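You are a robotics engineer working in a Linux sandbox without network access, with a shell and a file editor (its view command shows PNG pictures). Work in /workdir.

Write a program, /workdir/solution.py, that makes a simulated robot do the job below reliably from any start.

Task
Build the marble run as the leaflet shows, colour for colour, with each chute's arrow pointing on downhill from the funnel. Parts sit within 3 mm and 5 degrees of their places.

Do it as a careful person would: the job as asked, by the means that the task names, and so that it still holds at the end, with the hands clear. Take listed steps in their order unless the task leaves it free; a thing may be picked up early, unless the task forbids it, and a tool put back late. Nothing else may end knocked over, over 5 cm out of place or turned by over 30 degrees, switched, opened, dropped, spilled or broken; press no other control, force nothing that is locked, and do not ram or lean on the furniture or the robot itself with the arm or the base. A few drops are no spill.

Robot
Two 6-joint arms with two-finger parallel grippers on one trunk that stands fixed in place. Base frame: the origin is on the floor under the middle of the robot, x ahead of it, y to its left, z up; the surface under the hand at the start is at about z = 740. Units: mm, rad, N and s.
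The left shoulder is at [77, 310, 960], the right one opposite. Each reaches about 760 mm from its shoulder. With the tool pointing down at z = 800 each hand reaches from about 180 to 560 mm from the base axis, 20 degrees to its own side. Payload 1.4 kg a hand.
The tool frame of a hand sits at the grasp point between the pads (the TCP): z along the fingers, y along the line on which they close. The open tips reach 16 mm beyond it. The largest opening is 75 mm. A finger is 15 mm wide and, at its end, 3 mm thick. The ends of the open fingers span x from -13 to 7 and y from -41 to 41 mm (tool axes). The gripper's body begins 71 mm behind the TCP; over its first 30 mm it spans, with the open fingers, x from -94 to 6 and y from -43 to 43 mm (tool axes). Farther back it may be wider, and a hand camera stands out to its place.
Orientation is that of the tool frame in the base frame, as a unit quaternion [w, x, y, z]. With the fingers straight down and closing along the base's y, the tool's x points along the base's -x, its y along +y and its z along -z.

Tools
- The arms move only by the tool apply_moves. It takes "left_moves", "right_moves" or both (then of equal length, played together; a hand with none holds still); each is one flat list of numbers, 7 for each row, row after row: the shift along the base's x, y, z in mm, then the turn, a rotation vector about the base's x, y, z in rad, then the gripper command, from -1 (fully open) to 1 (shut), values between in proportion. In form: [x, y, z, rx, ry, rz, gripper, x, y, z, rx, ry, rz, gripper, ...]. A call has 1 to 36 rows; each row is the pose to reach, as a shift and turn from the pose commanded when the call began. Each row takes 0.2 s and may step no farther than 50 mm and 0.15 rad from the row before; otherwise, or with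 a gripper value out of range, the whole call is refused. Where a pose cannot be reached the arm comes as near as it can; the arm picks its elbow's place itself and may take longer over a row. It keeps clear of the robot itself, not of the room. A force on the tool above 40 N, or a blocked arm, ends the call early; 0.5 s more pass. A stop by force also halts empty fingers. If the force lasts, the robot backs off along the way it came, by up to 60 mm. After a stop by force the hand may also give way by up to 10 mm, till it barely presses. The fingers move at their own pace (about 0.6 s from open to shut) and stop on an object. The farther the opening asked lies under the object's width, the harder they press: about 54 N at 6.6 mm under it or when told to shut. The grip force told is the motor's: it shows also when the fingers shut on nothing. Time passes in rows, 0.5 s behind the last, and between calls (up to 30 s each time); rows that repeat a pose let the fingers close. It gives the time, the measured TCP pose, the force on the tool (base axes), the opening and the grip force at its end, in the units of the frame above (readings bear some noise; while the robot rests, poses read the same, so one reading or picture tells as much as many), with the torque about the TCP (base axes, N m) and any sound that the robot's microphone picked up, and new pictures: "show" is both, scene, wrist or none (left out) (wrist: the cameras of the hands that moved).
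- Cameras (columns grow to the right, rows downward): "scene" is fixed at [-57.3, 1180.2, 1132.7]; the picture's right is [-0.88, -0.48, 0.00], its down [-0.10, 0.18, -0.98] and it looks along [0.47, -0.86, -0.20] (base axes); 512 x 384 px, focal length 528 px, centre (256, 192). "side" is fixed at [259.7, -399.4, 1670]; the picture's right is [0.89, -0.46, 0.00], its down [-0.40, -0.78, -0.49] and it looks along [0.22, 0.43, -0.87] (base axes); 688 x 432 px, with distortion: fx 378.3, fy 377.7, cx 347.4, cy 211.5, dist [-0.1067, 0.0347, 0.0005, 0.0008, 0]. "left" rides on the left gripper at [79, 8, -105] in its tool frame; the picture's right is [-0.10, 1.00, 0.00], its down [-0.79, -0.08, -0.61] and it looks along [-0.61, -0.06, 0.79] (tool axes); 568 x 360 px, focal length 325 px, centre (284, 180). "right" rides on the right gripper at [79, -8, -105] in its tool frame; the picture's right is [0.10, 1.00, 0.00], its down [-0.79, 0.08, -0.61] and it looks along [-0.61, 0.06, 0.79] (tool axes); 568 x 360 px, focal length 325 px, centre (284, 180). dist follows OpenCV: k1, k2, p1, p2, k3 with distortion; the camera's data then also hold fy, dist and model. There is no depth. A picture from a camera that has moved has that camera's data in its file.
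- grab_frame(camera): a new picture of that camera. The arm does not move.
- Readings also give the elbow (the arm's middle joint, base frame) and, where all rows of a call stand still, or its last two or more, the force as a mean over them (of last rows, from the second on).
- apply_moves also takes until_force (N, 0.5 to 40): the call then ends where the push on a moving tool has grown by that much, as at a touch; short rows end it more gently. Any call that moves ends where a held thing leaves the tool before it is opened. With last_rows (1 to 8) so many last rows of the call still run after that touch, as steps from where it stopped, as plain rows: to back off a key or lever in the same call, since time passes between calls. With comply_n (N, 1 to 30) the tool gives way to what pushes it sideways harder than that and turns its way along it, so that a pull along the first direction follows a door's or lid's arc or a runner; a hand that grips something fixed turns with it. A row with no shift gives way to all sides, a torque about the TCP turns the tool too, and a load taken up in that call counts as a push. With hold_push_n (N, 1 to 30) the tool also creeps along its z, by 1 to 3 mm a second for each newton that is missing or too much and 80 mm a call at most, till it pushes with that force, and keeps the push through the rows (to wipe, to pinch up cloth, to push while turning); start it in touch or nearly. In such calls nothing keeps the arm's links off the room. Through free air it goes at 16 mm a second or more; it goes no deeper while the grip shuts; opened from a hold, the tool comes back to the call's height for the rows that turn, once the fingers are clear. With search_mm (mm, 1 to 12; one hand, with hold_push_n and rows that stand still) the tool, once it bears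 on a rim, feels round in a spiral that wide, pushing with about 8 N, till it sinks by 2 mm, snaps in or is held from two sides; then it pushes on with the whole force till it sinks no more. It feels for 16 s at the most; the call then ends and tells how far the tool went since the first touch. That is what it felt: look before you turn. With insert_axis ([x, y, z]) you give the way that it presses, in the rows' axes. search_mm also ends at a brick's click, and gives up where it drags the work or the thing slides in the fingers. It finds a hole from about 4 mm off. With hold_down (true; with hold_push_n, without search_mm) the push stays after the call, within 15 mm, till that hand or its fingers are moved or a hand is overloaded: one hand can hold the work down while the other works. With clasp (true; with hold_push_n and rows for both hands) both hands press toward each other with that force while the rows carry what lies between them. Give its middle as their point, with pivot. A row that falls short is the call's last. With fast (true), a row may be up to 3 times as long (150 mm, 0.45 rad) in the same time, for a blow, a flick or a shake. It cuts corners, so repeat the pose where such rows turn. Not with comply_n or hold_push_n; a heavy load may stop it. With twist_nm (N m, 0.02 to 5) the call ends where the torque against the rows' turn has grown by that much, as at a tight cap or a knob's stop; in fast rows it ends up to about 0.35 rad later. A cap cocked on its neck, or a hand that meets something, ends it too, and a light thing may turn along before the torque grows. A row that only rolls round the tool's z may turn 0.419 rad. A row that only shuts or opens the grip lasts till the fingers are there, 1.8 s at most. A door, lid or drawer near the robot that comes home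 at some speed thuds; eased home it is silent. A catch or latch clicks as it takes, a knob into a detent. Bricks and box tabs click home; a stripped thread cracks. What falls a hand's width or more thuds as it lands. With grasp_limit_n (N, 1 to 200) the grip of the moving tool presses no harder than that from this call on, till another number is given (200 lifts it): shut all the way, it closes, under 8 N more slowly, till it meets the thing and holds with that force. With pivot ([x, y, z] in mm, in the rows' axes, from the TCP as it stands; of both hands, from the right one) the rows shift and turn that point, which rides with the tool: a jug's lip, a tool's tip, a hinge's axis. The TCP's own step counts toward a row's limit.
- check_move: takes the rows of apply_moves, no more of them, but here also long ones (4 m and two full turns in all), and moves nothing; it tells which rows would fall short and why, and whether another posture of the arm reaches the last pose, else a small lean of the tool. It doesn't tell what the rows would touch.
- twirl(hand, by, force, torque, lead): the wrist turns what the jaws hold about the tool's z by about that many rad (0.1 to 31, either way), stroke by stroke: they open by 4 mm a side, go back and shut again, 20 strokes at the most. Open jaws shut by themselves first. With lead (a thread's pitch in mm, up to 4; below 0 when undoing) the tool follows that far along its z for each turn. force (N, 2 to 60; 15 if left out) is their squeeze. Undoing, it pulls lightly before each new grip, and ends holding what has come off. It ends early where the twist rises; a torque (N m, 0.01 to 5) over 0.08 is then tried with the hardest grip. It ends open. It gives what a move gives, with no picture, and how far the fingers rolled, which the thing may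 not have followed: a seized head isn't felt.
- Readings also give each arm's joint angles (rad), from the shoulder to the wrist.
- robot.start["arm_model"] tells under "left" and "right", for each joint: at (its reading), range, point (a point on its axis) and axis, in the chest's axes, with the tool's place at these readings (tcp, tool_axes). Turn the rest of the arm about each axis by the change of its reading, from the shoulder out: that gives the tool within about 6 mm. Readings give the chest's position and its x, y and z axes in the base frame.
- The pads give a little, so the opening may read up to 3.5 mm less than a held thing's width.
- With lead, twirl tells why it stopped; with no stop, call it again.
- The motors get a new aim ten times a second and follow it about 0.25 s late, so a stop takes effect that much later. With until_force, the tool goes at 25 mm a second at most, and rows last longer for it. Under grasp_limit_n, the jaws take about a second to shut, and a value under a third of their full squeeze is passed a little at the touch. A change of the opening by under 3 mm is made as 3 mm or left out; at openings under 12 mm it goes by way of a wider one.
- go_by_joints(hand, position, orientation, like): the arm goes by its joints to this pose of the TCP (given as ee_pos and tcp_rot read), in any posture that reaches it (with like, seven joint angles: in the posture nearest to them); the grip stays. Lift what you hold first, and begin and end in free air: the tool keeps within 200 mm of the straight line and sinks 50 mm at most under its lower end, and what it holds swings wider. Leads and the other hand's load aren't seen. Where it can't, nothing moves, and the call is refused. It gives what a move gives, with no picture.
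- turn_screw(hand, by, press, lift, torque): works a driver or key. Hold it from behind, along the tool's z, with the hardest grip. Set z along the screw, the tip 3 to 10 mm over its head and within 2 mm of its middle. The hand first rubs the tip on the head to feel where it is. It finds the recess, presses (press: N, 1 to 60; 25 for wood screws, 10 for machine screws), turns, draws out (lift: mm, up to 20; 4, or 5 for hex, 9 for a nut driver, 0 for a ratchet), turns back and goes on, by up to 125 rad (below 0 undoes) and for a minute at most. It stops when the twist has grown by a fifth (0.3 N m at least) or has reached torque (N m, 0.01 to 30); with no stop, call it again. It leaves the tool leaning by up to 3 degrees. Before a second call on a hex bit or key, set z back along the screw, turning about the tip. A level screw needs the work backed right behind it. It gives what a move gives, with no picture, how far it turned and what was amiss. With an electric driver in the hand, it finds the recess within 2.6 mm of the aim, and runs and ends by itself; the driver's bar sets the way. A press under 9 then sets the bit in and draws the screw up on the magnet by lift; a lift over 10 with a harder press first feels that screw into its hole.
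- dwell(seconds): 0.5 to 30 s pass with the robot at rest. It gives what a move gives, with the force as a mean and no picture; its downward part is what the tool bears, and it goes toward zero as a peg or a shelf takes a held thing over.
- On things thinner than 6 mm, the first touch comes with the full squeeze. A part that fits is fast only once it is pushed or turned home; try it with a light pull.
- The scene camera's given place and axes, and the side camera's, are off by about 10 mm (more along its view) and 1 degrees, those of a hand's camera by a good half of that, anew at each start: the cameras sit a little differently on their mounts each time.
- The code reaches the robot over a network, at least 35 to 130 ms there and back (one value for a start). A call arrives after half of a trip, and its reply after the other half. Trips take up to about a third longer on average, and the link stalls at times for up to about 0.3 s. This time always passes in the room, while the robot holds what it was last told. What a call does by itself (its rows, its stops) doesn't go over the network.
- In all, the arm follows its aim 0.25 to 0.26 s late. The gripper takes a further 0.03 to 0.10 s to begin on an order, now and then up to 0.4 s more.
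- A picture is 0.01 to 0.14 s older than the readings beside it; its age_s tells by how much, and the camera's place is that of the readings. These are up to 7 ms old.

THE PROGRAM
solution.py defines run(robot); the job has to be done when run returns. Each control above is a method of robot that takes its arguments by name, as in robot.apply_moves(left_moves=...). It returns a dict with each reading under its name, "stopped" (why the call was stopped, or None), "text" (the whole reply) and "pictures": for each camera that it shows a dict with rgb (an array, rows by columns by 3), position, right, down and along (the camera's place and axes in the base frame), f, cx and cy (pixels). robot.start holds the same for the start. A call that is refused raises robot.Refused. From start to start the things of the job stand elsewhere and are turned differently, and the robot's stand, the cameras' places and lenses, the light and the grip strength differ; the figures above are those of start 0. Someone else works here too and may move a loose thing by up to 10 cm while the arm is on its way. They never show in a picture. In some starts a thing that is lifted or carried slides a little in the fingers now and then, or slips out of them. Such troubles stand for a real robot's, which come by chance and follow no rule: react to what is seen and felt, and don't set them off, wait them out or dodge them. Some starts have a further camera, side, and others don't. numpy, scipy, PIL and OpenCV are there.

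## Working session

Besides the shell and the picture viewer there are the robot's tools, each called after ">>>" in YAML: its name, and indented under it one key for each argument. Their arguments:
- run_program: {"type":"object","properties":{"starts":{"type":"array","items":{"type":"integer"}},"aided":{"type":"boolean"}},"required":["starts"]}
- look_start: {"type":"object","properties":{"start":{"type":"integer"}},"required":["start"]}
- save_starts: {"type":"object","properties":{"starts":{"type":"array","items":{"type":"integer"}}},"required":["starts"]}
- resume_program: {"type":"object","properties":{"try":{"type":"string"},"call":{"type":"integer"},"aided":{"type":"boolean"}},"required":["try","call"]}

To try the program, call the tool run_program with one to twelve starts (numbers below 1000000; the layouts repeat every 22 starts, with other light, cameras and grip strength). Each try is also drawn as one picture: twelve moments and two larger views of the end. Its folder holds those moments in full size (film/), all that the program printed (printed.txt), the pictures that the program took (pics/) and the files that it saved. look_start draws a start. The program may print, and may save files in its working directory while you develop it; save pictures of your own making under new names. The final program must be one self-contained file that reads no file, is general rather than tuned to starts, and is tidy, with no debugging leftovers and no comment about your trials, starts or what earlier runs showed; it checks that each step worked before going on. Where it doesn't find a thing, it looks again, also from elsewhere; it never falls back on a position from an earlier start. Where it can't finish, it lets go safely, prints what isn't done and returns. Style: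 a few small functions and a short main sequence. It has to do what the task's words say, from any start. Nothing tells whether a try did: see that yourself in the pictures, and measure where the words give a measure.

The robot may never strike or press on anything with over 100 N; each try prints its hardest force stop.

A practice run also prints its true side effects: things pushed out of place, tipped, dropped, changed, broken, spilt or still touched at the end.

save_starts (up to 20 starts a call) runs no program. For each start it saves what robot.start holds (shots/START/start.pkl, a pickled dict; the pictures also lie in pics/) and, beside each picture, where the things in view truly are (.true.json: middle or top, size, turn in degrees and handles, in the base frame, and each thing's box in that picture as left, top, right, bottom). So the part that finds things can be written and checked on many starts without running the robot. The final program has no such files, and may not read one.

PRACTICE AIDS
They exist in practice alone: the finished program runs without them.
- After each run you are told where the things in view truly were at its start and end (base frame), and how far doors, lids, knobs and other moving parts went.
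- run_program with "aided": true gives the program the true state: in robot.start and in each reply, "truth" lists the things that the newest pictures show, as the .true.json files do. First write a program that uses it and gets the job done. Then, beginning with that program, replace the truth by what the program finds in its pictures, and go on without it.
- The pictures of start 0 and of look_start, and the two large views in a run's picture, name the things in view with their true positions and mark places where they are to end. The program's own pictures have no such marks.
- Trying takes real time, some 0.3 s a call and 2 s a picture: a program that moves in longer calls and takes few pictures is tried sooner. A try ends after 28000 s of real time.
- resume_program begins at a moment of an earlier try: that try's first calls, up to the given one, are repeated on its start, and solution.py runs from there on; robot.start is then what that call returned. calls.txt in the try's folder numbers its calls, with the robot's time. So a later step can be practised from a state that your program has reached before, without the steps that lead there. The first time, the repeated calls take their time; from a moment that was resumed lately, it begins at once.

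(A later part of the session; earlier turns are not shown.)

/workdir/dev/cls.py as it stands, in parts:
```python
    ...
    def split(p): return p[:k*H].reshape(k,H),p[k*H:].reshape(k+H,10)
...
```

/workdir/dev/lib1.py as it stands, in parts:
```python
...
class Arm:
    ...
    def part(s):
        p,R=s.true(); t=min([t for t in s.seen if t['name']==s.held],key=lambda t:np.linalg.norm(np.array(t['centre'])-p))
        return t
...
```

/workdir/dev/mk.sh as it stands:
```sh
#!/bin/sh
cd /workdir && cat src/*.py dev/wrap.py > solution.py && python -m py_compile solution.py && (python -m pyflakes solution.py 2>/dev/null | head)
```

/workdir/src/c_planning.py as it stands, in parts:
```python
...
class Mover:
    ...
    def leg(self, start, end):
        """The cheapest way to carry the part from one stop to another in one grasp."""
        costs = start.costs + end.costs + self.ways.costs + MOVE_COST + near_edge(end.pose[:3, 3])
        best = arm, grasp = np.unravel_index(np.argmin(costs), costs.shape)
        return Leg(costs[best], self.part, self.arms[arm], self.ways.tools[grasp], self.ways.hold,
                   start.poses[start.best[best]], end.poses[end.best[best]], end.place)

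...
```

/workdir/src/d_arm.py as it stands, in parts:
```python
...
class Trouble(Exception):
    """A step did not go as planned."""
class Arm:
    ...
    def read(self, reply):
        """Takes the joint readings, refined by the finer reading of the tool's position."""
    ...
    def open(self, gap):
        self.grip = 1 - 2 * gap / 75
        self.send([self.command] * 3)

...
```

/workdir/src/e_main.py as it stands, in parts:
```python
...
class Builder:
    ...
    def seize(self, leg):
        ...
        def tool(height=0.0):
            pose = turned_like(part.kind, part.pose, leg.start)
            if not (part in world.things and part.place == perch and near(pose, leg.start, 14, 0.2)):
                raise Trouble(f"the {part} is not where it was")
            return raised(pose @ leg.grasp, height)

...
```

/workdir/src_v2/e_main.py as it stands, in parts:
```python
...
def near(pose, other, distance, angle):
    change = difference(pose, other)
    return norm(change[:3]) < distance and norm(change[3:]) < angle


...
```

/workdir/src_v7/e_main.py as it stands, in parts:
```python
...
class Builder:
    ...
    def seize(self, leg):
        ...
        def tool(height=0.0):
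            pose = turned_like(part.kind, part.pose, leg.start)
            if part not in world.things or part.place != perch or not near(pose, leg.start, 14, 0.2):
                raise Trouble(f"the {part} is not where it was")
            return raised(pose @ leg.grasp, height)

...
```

```bash
cd /workdir && export OPENBLAS_NUM_THREADS=1 && python - <<'EOF'
import re
p='src/e_main.py'; s=open(p).read()
a='''            if not (part in world.things and part.place == perch and near(pose, leg.start, 14, 0.2)):
                raise Trouble(f"the {part} is not where it was")
'''
b='''            if part not in world.things or part.place != perch or not near(pose, leg.start, 14, 0.2):
                raise Trouble(f"the {part} is not where it was")
'''
b='''            known = part in world.things and part.place == perch
            if not (known and near(pose, leg.start, 14, 0.2)):
                raise Trouble(f"the {part} is not where it was")
'''
assert a in s
open(p,'w').write(s.replace(a,b))
p='src/c_planning.py'; s=open(p).read()
if not s.startswith('\n'): open(p,'w').write('\n\n'+s)
EOF
cat src/*.py > tmp/final.py && python -m py_compile tmp/final.py && python - <<'EOF'
import ast,re,collections
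src=open('/workdir/tmp/final.py').read()
t=ast.parse(src)
defined=set()
for n in ast.walk(t):
    if isinstance(n,(ast.FunctionDef,ast.ClassDef)): defined.add(n.name)
for n in t.body:
    if isinstance(n,ast.Assign):
        for x in ast.walk(n):
            if isinstance(x,ast.Name) and isinstance(x.ctx,ast.Store): defined.add(x.id)
    if isinstance(n,(ast.Import,ast.ImportFrom)):
        for a in n.names: defined.add(a.asname or a.name)
used=collections.Counter()
for n in ast.walk(t):
    if isinstance(n,ast.Name) and isinstance(n.ctx,ast.Load): used[n.id]+=1
    if isinstance(n,ast.Attribute): used[n.attr]+=1
print('unused',[d for d in defined if not used[d]])
# undefined names
import builtins, symtable
st=symtable.symtable(src,'f','exec')
glob={s.get_name() for s in st.get_symbols() if s.is_assigned() or s.is_imported() or s.is_namespace()}
def walk(tb):
    for s in tb.get_symbols():
        if s.is_global() and s.is_referenced() and s.get_name() not in glob and not hasattr(builtins,s.get_name()):
            print('undefined',tb.get_name(),s.get_name())
        if tb.get_type()=='function' and s.is_local() and not s.is_referenced() and not s.get_name().startswith(('_','.')) :
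            # may be used in nested scope
            def nested(c,name):
                return any((name in [x.get_name() for x in k.get_symbols() if x.is_free()]) or nested(k,name) for k in c.get_children())
            if not nested(tb,s.get_name()): print('unused local',tb.get_name(),s.get_name())
    for c in tb.get_children(): walk(c)
walk(st)
# attributes stored but never loaded
store={n.attr for n in ast.walk(t) if isinstance(n,ast.Attribute) and isinstance(n.ctx,ast.Store)}
load={n.attr for n in ast.walk(t) if isinstance(n,ast.Attribute) and isinstance(n.ctx,ast.Load)}
print('attrs never read',store-load)
print('long',[i+1 for i,l in enumerate(src.split('\n')) if len(l)>100])
print('triple blank',[m.start() for m in re.finditer(r'\n\n\n\n',src)])
print(len(src.split('\n')))
EOF
cat dev/wrap.py; cat dev/vs.py
```

```text
unused ['__init__', '__str__']
unused local lathe x
unused local lathe y
unused local coloured_pieces colour
unused local classify features
unused local classify highest
unused local find_mount reach
unused local expect painted
unused local owned things
unused local votes image
unused local in_fingers contact
unused local slipped_poses hand
unused local slipped_poses tube
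unused local lookalike_poses middle
unused local measure chain
unused local goal foot
unused local empty_places self
unused local empty_places colour
unused local empty_places kind
unused local parts colour
unused local parts kind
unused local track offset
unused local follow_load covariance
unused local follow_fallen view
unused local hypotheses self
unused local hypotheses view
unused local hypotheses colour
unused local hypotheses image
unused local hypotheses spot
unused local clear_of_itself mount
unused local __init__ ways
unused local __init__ room
unused local strain towers
unused local cost_later after
unused local legs_for step
unused local towing heights
unused local send origin
unused local run ticks
unused local room without
unused local rise self
unused local tool_for self
attrs never read set()
long []
triple blank []
2076


# ================= development wrapper
import os, pickle, time, traceback
np.set_printoptions(precision=1, suppress=True, linewidth=220)
LOG = []; EV = open('ev.txt', 'w') if not globals().get('OFFLINE') else __import__('sys').stdout
def ev(*a): print(*a, file=EV, flush=True)
class Rec:
    def __init__(s, robot):
        s.r = robot; s.start = robot.start; s.Refused = robot.Refused; s.n = 0; s.keep('start', {}, robot.start)
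    def keep(s, name, kw, o):
        s.last = o; c = dict(o)
        if 'pictures' in c: c['pictures'] = {k: dict(v, rgb=cv2.imencode('.png', v['rgb'])[1]) for k, v in c['pictures'].items() if k in SIDES}
        LOG.append((name, kw, c))
    def __getattr__(s, name):
        def call(**kw):
            o = getattr(s.r, name)(**kw); s.n += 1; s.keep(name, kw, o)
            extra = [l for l in o['text'].split('\n') if l and not l.startswith(('time', 'left_', 'right_', 'chest', 'left joints', 'right joints'))]
            extra = [l for l in extra if 'picture' not in l and '.png' not in l]
            if extra or o['stopped']: ev('   ! call', s.n, o['stopped'], extra)
            return o
        return call
def overlay(view, things, text):
    view.draw(things); im = (255 * view.light[:, :, ::-1] ** (1 / 2.2)).astype(np.uint8).copy()
    for t in things:
        o = view.outline(t); d, f = view.edges(o, 3)
        for p, ok in zip(o.pixels, f & (abs(d) < 1.6)): im[int(np.clip(p[1] + .5, 0, 359)), int(np.clip(p[0] + .5, 0, 567))] = (255, 255, 0) if ok else (0, 0, 255)
    im = np.ascontiguousarray(im[::-1, ::-1]); cv2.putText(im, text, (3, 14), 0, .5, (255, 255, 255)); return im
def brief(t): return '%s(%d,%d,%d%s)' % (t, *t.pose[:3, 3], '' if t.pose[2, 2] > .998 else ' tilt%d' % np.degrees(np.arccos(t.pose[2, 2])))
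def truth_of(w, t):
    T = [u for u in w.arms[0].robot.last.get('truth', []) if u['name'] == str(t) or (t.kind == 'base' and 'base' in u['name'])]
    return min(T, key=lambda u: norm(u['centre'] - moved(t.pose, [(0, 0, 29)])[0])) if T else None
_update = World.update
def update(w, view):
    a = view.arm; p0 = a.pose.copy(); before = {t: (t.pose.copy(), brief(t), t.place) for t in w.things}; t0 = time.process_time(); _update(w, view); dt = time.process_time() - t0
    d = difference(a.pose, p0); view.draw(w.things); M = [(t, view.match(t)) for t in w.things]
    notes = ['+' + brief(t) for t in w.things if t not in before] + ['-' + v[1] for t, v in before.items() if t not in w.things]
    notes += ['~%s>%s' % (before[t][1], brief(t)) for t in w.things if t in before and t.carrier is not a and (norm(t.pose[:3, 3] - before[t][0][:3, 3]) > 4 or t.place != before[t][2] or (t.kind == 'chute' and t.pose[:3, 0] @ before[t][0][:3, 0] < .99))]
    notes += ['?%s a%d v%.2f f%.2f s%.2f' % (t, m.area, m.share, m.fill, m.support) for t, m in M if judged(m) and m.support < .6]
    for t, m in M:
        if t.carrier is a:
            c = difference(t.local, inverse(p0) @ before[t][0]) if t in before else np.zeros(6)
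            notes.append('held s%.2f chg %.1fmm %.1fdeg' % (m.support, norm(c[:3]), np.degrees(norm(c[3:5] if t.kind != 'chute' else c[3:]))))
            u, b = truth_of(w, t), truth_of(w, w.base)
            if u and b and u['tilt'] < 10:
                B = shift((*b['centre'][:2], 740)) @ turn(Z, np.radians(b['yaw'])); e = moved(inverse(w.base.pose) @ t.pose, [(0, 0, 28 if t.kind in ('turret',) else 29)])[0] - moved(inverse(B), [u['centre']])[0]
                notes.append('viserr %s' % e)
    ev('  look %d (call %d) %s %.1fs corr %s %.1fdeg' % (w.pictures, a.robot.n, a.side[0], dt, d[:3], np.degrees(norm(d[3:]))), *notes)
    if not globals().get('OFFLINE'): cv2.imwrite('v%03d.jpg' % w.pictures, overlay(view, w.things, '%d %s' % (w.pictures, a.side)))
    elif 'IMS' in globals(): IMS[w.pictures] = overlay(view, w.things, '%d %s' % (w.pictures, a.side))
World.update = update
CTL = []
_follow = Arm.follow
def follow(a, path):
    q0, c0 = a.reading, a.command; _follow(a, path); CTL.append(dict(side=a.side, q0=q0, c0=c0, path=path, c=a.command, q=a.reading, call=a.robot.n))
    ev('    move %d rows %s err %s bend %.2f' % (len(path), a.pose_at(path[-1])[:3, 3] - a.pose_at(q0)[:3, 3], a.pose[:3, 3] - a.pose_at(path[-1])[:3, 3], bend_of(a.reading)))
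Arm.follow = follow
def traced(cls, name, say):
    f = getattr(cls, name)
    def g(s, *a, **k):
        r = f(s, *a, **k); say(s, r, *a, **k); return r
    setattr(cls, name, g)
EVENTS = []
_take, _let_go = World.take, World.let_go
def take(w, part, arm, hold, grip): ev('   arrow %.0f' % part.arrow) if part.kind == 'chute' else 0; EVENTS.append(('take', arm.robot.n, arm.side, str(part), part.pose, grip[:2])); _take(w, part, arm, hold, grip)
def let_go(w, part, place): EVENTS.append(('let_go', part.carrier.robot.n, part.carrier.side, place and tuple(place))); _let_go(w, part, place)
World.take, World.let_go = take, let_go
traced(World, 'forget', lambda w, r, t: t.carrier in w.arms and EVENTS.append(('forget', t.carrier.robot.n, t.carrier.side)))
traced(World, 'update', lambda w, r, v: EVENTS.append(('look', v.arm.robot.n, v.arm.side, v.arm.mount, next((t.rim for t in w.things if t.carrier is v.arm),740))))
def say_plan(p, leg, *a):
    if leg is None: return
    T = leg.start @ leg.grasp; E = leg.end @ leg.grasp; rb = leg.arm.robot
    ev('PLAN t%.0f call %d' % (rb.last['time'], rb.n), brief(leg.part), leg.arm.side, 'cost %.0f pitch %d z %d' % (leg.cost, np.degrees(np.arccos(-leg.grasp[2, 2])), leg.grasp[2, 3]), 'to', leg.end[:3, 3], leg.place and leg.place[2:], 'margins %.2f %.2f' % (leg.arm.margins(T)[0], leg.arm.margins(E)[0]))
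traced(Planner, 'next_leg', say_plan)
traced(Planner, 'way_out', say_plan)
traced(Planner, 'towing', say_plan)
traced(Builder, 'tow', lambda b, r, leg: ev('   TOWED', brief(b.world.base), 'yaw %.0f strain %.0f' % (np.degrees(np.arctan2(*b.world.base.pose[[1, 0], 0])), strain(b.world.base.pose))))
traced(Builder, 'home_in', lambda b, r, arm, misses, tol: ev('   homed %.1f' % norm(misses()[0]), misses()[0][:6]))
traced(Builder, 'pick', lambda b, r, leg: ev('   picked gap', leg.arm.gap))
def say_carry(b, r, leg):
    part, place = leg.part, leg.place
    ev('   CARRIED', brief(part), 'seated' if part.place else 'NOT SEATED' if place else 'staged', (inverse(b.world.base.pose @ seat(place)) @ part.pose)[:3, 3] if place else '')
traced(Builder, 'deliver', say_carry)
traced(Builder, 'survey', lambda b, r: ev('errors', *[np.r_[a.error[:3], np.degrees(a.error[3:])] for a in b.arms], len(b.world.things)))
_tinit = Trouble.__init__
def tinit(s, *a): ev('TROUBLE', *a); _tinit(s, *a)
Trouble.__init__ = tinit
_free = Builder.free_hands
def free_hands(b):
    b.troubles = getattr(b, 'troubles', 0) + 1
    if b.troubles > int(globals().get('MAXT', 6)): raise SystemError('too many troubles')
    return _free(b)
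Builder.free_hands = free_hands
_run = run
def run(robot):
    r = Rec(robot); t0 = time.time()
    try: _run(r)
    except Exception: ev(traceback.format_exc()); print(traceback.format_exc()[-600:])
    finally:
        print('calls', r.n, 'robot time', r.last.get('time'), 'real %.0f cpu %.0f' % (time.time() - t0, time.process_time()))
        if not globals().get('OFFLINE'): pickle.dump(LOG, open('log.pkl', 'wb')); pickle.dump(CTL, open('ctl.pkl', 'wb')); pickle.dump(EVENTS, open('events.pkl', 'wb'))
"""vs.py [-v] runs...: insertion errors (range, side, height, yaw) in open-loop replay, two processes."""
import sys; sys.path.insert(0,'dev')
from vr import *
from multiprocessing import Pool
def one(src):
    N=[]; w,v,S=replay(src,say=lambda *a:N.append(' '.join(map(str,a)))); G={}
    for r in S['ins']: G.setdefault(r[:3],[]).append(r[3:])
    return src,[(k,g[0][0],np.mean(g,0)[1:]) for k,g in G.items()],N,len(w.things),sum(t.place is not None for t in w.things)
if __name__=='__main__':
    V='-v' in sys.argv; Nn='-n' in sys.argv; R=Pool(2).map(one,[a for a in sys.argv[1:] if a[0]!='-'],1); A=[]
    for src,rows,N,nt,ns in R:
        if V:
            print(src[5:],nt,ns,len(N))
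            for h in 'lr': print('  ',h,' '.join('%s%d/p%d:%.1f,%.1f,%.1f%s'%(k[2][:2],n,e[4],*e[:3],',y%.1f'%e[3] if k[2]=='chute' else '') for k,n,e in rows if k[1]==h))
        if Nn: print('%s %d %d'%(src[5:],nt,ns),*[x[:110] for i,x in enumerate(N) if not i or x.split()[2:5]!=N[i-1].split()[2:5]][:12],sep='\n   ' if N else ' ')
        A+=[(k[2],*e) for k,n,e in rows]
    np.set_printoptions(precision=2)
    for kind in SHAPES:
        E=np.array([a[1:5] for a in A if a[0]==kind])
        if len(E): print(kind,len(E),'mean',E.mean(0),'rms',np.sqrt((E**2).mean(0)),'max',abs(E).max(0))
    print('notes',sum(len(r[2]) for r in R),'held',sum('held' in n for r in R for n in r[2]),'false',sum('FALSE' in n or 'UNSEAT' in n for r in R for n in r[2]))
```

```bash
cd /workdir && export OPENBLAS_NUM_THREADS=1 && python --version && time SRC=src_v7 python dev/vs.py -v -n runs/031_start98 runs/031_start91 && time python dev/vs.py -v -n runs/031_start98 runs/031_start91
```

```text
Python 3.13.15
031_start98 15 14 2
   l co15/p37:-1.8,0.2,-0.4 co23/p47:-0.5,0.1,-0.7 co39/p30:-1.4,-0.2,-0.4 co48/p49:1.6,0.2,-0.7 co57/p37:-1.5,0.2,-0.2 ch126/p35:-0.6,0.5,0.7,y0.2 tu145/p30:-0.4,-1.2,0.3 fu163/p50:0.9,0.5,-0.9
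   r co30/p30:-1.0,0.2,-0.5 ch96/p26:-1.0,-0.3,0.5,y0.1 co103/p55:-0.8,-1.0,-0.2 ch115/p37:-0.9,-0.2,-0.2,y-0.5 tu134/p54:-1.6,-0.1,-0.1 tu154/p31:-1.4,-0.4,0.3
031_start98 15 14
   79 r ARROW teal chute 0
031_start91 15 14 12
   l co12/p61:1.1,-0.8,-0.6 co23/p48:-1.7,-1.0,0.8 co39/p30:-1.6,0.6,-0.3 co46/p47:1.0,0.1,-1.1 co56/p37:-1.3,-0.0,0.1 ch82/p20:0.5,0.2,-0.8,y-0.8 co90/p38:1.3,0.1,-0.7 ch109/p46:-0.7,-0.0,-0.2,y-0.1 tu126/p30:-1.5,-0.4,-0.0 tu134/p38:-4.0,0.0,1.3 fu149/p53:0.0,0.6,0.0
   r co31/p37:-2.1,0.2,-0.1 ch99/p46:0.1,-0.2,-0.2,y-0.2 tu118/p54:-0.5,-0.5,0.5
031_start91 15 14
   2 l FALSE +teal chute(631,-198,739) d35
   3 r ARROW teal chute 5
column 14 mean [-0.62 -0.07 -0.36  0.  ] rms [1.41 0.47 0.57 0.  ] max [2.13 0.96 1.12 0.  ]
turret 6 mean [-1.58 -0.43  0.39  0.  ] rms [1.97 0.6  0.6  0.  ] max [3.97 1.24 1.32 0.  ]
funnel 2 mean [ 0.45  0.52 -0.42  0.  ] rms [0.62 0.52 0.61 0.  ] max [0.88 0.55 0.86 0.  ]
chute 6 mean [-0.42  0.   -0.03 -0.2 ] rms [0.69 0.26 0.51 0.4 ] max [0.99 0.45 0.83 0.77]
notes 14 held 0 false 1
031_start98 15 14 2
   l co15/p37:-1.8,0.2,-0.4 co23/p47:-0.5,0.1,-0.7 co39/p30:-1.4,-0.2,-0.4 co48/p49:1.6,0.2,-0.7 co57/p37:-1.5,0.2,-0.2 ch126/p35:-0.6,0.5,0.7,y0.2 tu145/p30:-0.4,-1.2,0.3 fu163/p50:0.9,0.5,-0.9
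   r co30/p30:-1.0,0.2,-0.5 ch96/p26:-1.0,-0.3,0.5,y0.1 co103/p55:-0.8,-1.0,-0.2 ch115/p37:-0.9,-0.2,-0.2,y-0.5 tu134/p54:-1.6,-0.1,-0.1 tu154/p31:-1.4,-0.4,0.3
031_start98 15 14
   79 r ARROW teal chute 0
031_start91 15 14 12
   l co12/p61:1.1,-0.8,-0.6 co23/p48:-1.7,-1.0,0.8 co39/p30:-1.6,0.6,-0.3 co46/p47:1.0,0.1,-1.1 co56/p37:-1.3,-0.0,0.1 ch82/p20:0.5,0.2,-0.8,y-0.8 co90/p38:1.3,0.1,-0.7 ch109/p46:-0.7,-0.0,-0.2,y-0.1 tu126/p30:-1.5,-0.4,-0.0 tu134/p38:-4.0,0.0,1.3 fu149/p53:0.0,0.6,0.0
   r co31/p37:-2.1,0.2,-0.1 ch99/p46:0.1,-0.2,-0.2,y-0.2 tu118/p54:-0.5,-0.5,0.5
031_start91 15 14
   2 l FALSE +teal chute(631,-198,739) d35
   3 r ARROW teal chute 5
column 14 mean [-0.62 -0.07 -0.36  0.  ] rms [1.41 0.47 0.57 0.  ] max [2.13 0.96 1.12 0.  ]
turret 6 mean [-1.58 -0.43  0.39  0.  ] rms [1.97 0.6  0.6  0.  ] max [3.97 1.24 1.32 0.  ]
funnel 2 mean [ 0.45  0.52 -0.42  0.  ] rms [0.62 0.52 0.61 0.  ] max [0.88 0.55 0.86 0.  ]
chute 6 mean [-0.42  0.   -0.03 -0.2 ] rms [0.69 0.26 0.51 0.4 ] max [0.99 0.45 0.83 0.77]
notes 14 held 0 false 1
real	0m48.642s
user	1m25.774s
sys	0m0.459s

real	0m51.264s
user	1m31.545s
sys	0m0.425s
```

```bash
cd /workdir && cat dev/p1.py; cat dev/fin.py; ls runs | tail -15; df -h /workdir | tail -1
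```

```text
import sys,time,glob,pickle,os; sys.path.insert(0,'dev')
from lay import layout
for f in sorted(glob.glob('src/*.py')): exec(compile(open(f).read(),f,'exec'))
np.set_printoptions(precision=1,suppress=True,linewidth=200)
class Fake:
    def __init__(s,st): s.start=st
def things_of(s):
    out=[]
    for t in layout(s):
        c,k=t['name'].split()[0],t['name'].split()[-1]
        if k in DRUMS: out.append(Thing(c,k,shift((*t['centre'][:2],740))@turn(Z,np.radians(t['yaw']))))
    return out
def desc(l,room):
    o=[]
    for P in (l.start,l.end):
        T=P@l.grasp; q=solve_joints(l.arm.side,T)
        o.append('(%d,%d,%d) c%d m%.2f j%.1f,%.1f'%(*P[:3,3],room.clearance(moved(T,hand_points(l.arm.mount,l.hold.opening))),min(l.arm.margins(raised(T,HOVER))[0],l.arm.margins(T)[0]),q[4],q[5]))
    return '%s p%d z%d %s > %s'%(l.arm.side[0],np.degrees(np.arccos(-l.grasp[2,2])),l.grasp[2,3],*o)
def builder(s,err=None):
    b=Builder(Fake(pickle.load(open(f'shots/{s}/start.pkl','rb'))))
    for t in things_of(s):
        b.world.put(t,t.pose,RESTING)
        if t.kind=='base': b.world.base=t
    if err is not None:
        for a in b.arms: C=a.first_spread(); a.correct(C[6]/C[6,6]*np.radians(err))
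    return b
def simulate(b,th):
    w=b.world; n=0; worst=0
    while b.planner.open_places() and n<30:
        n+=1
        l=None
        if b.planner.open_places()==LEAFLET[2] and not b.base_pulled: l=b.planner.towing()
        tow=l is not None
        if not tow:
            l=b.planner.next_leg()
            if l is None: l=b.planner.towing(); tow=True
        if l is None: print('  TROUBLE',b.planner.open_places()); break
        if tow:
            B=towed(w.base.pose,l.start[:3,3],(l.end-l.start)[:3,3]); d=difference(B,w.base.pose); b.base_pulled=True
            print('  TOW',l.part,(l.end-l.start)[:2,3],d[:2],'%.0fdeg strain %d>%d'%(np.degrees(d[5]),strain(w.base.pose),strain(B)),desc(l,b.room(l.part))); w.put(w.base,B,RESTING); continue
        p,pl=l.part,l.place; worst=max(worst,l.cost)
        if l.cost>th or pl is None or p.place or (p.kind=="chute" and os.environ.get("CH")): print(' ',p,pl and pl[2:],int(l.cost),desc(l,b.room(p)))
        w.put(p,l.end,RESTING); p.place=pl
        if pl: w.put(p,l.end,SEATED,w.base)
    return n,worst
if __name__=='__main__':
  for s in map(int,sys.argv[1:]):
    t0=time.time(); print('== layout',s); n,worst=simulate(builder(s,eval(os.environ.get('ERR','None'))),float(os.environ.get('TH',0)))
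    print('  legs',n,'time %.1f'%(time.time()-t0),flush=True)
"""fin.py runs... | fin.py - (reads 'truly, at the end' lines): how far each part is from its place."""
import sys,glob,pickle,re
exec(open('src/a_geometry.py').read()); np.set_printoptions(precision=1,suppress=True,linewidth=220)
def check(T):
    b=[u for u in T if 'base' in u['name']][0]; B=shift((*b['centre'][:2],740))@turn(Z,np.radians(b['yaw'])); out=[]
    for p in PLACES:
        G=B@seat(p); c=moved(G,[(0,0,28 if p.kind in('turret','funnel') else 29)])[0]
        u=min((u for u in T if u['name']==p.colour+' '+p.kind),key=lambda u:norm(u['centre']-c),default=None)
        if u is None: out.append((np.nan,)*4); continue
        d=u['centre']-c; yaw=(u['yaw']-np.degrees(np.arctan2(G[1,0],G[0,0]))+180)%360-180 if p.kind=='chute' else 0
        out.append((norm(d[:2]),d[2],yaw,u.get('tilt',0)))
    return np.array(out)
if __name__=='__main__':
    A=[]
    if sys.argv[1]=='-': S=[(l.split(':')[0][:12],[dict(name=m[0].strip(),centre=np.array(eval(m[1])),yaw=float(m[2])) for m in re.findall(r'([a-z ]+?) middle (\[.*?\]), turned (\S+) degrees',l)]) for l in sys.stdin if 'middle' in l]
    else:
        S=[]
        for r in sys.argv[1:]:
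            L=[o['truth'] for _,_,o in pickle.load(open(r+'/log.pkl','rb')) if o.get('truth')]; S.append((r[5:],max(L[-2:][::-1],key=len)))
    for n,T in S:
        D=check(T); A.append(D); print('%-12s'%n,D[:,0],'dz %.0f yaw %.0f tilt %.0f'%tuple(np.nanmax(abs(D[:,1:]),0)))
    print('mean        ',np.nanmean(A,0)[:,0]); print([p.colour[:2]+p.kind[:2]+str(p.storey) for p in PLACES])
030_start85
030_start86
030_start87
031_start88
031_start89
031_start90
031_start91
031_start92
031_start93
031_start94
031_start95
031_start96
031_start97
031_start98
031_start99
/dev/vda        252G   11G   71G  14% /
```

```bash
cd /workdir && export OPENBLAS_NUM_THREADS=1 && ls shots | tr '\n' ' ' && (TH=25 python dev/p1.py 0 3 10 & TH=25 python dev/p1.py 5 14 19; wait) && sh dev/mk.sh && cp -r src src_v8 && wc -l solution.py
```

```text
0 1 10 11 12 13 14 15 16 17 18 19 2 20 21 22 23 24 25 26 27 28 29 3 30 31 32 33 34 35 36 37 38 39 4 5 6 7 8 9 == layout 0
  TOW yellow column [-40.   0.] [-33.7  -8.6] -8deg strain 630>590 r p31 z51 (514,-7,760) c27 m0.99 j0.0,0.0 > (474,-7,760) c30 m1.18 j-0.0,-0.0
  teal chute None 10 r p27 z53 (619,-158,740) c37 m0.63 j-0.0,-0.0 > (520,-330,740) c37 m0.61 j0.5,1.2
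  legs 16 time 9.6
== layout 5
  TOW green column [-50. -10.] [-37.5   3.8] 14deg strain 643>612 l p31 z51 (540,51,760) c27 m0.98 j-0.0,-0.0 > (490,41,760) c35 m1.19 j0.0,0.0
  teal chute None 11 r p27 z53 (609,-198,740) c37 m0.85 j-0.1,-0.1 > (520,-360,740) c37 m0.53 j0.5,1.3
  legs 16 time 10.1
== layout 3
  TOW yellow column [-50.  10.] [-39.4  -3.7] -13deg strain 637>583 r p31 z51 (515,-3,760) c27 m0.97 j0.0,0.0 > (465,6,760) c33 m1.18 j-0.0,-0.1
  teal chute None 11 r p27 z53 (600,-210,740) c28 m0.58 j-0.3,-0.7 > (550,-330,740) c37 m0.86 j0.5,1.2
  legs 16 time 10.5
== layout 14
  TOW green column [-30.  20.] [-30.6  19. ] -1deg strain 679>644 l p31 z51 (543,96,760) c27 m1.10 j-0.0,-0.0 > (513,116,760) c36 m1.22 j-0.0,-0.0
  teal chute None 11 r p27 z53 (633,-198,740) c37 m0.61 j-0.0,-0.1 > (490,-300,740) c35 m0.34 j0.5,1.7
  legs 16 time 11.6
== layout 10
  TOW green column [-40.   0.] [-37.6   6.1] 5deg strain 654>617 l p31 z51 (508,81,760) c27 m1.20 j0.0,0.0 > (468,81,760) c34 m1.19 j0.0,0.1
  teal chute None 10 r p27 z43 (619,-171,740) c27 m0.58 j0.2,0.5 > (520,-330,740) c27 m1.01 j-0.4,-1.0
  legs 16 time 9.8
== layout 19
  teal chute None 11 r p27 z53 (616,-149,740) c34 m0.76 j-0.2,-0.4 > (460,-90,740) c26 m0.66 j0.5,1.2
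  legs 15 time 9.3
2176 solution.py
```

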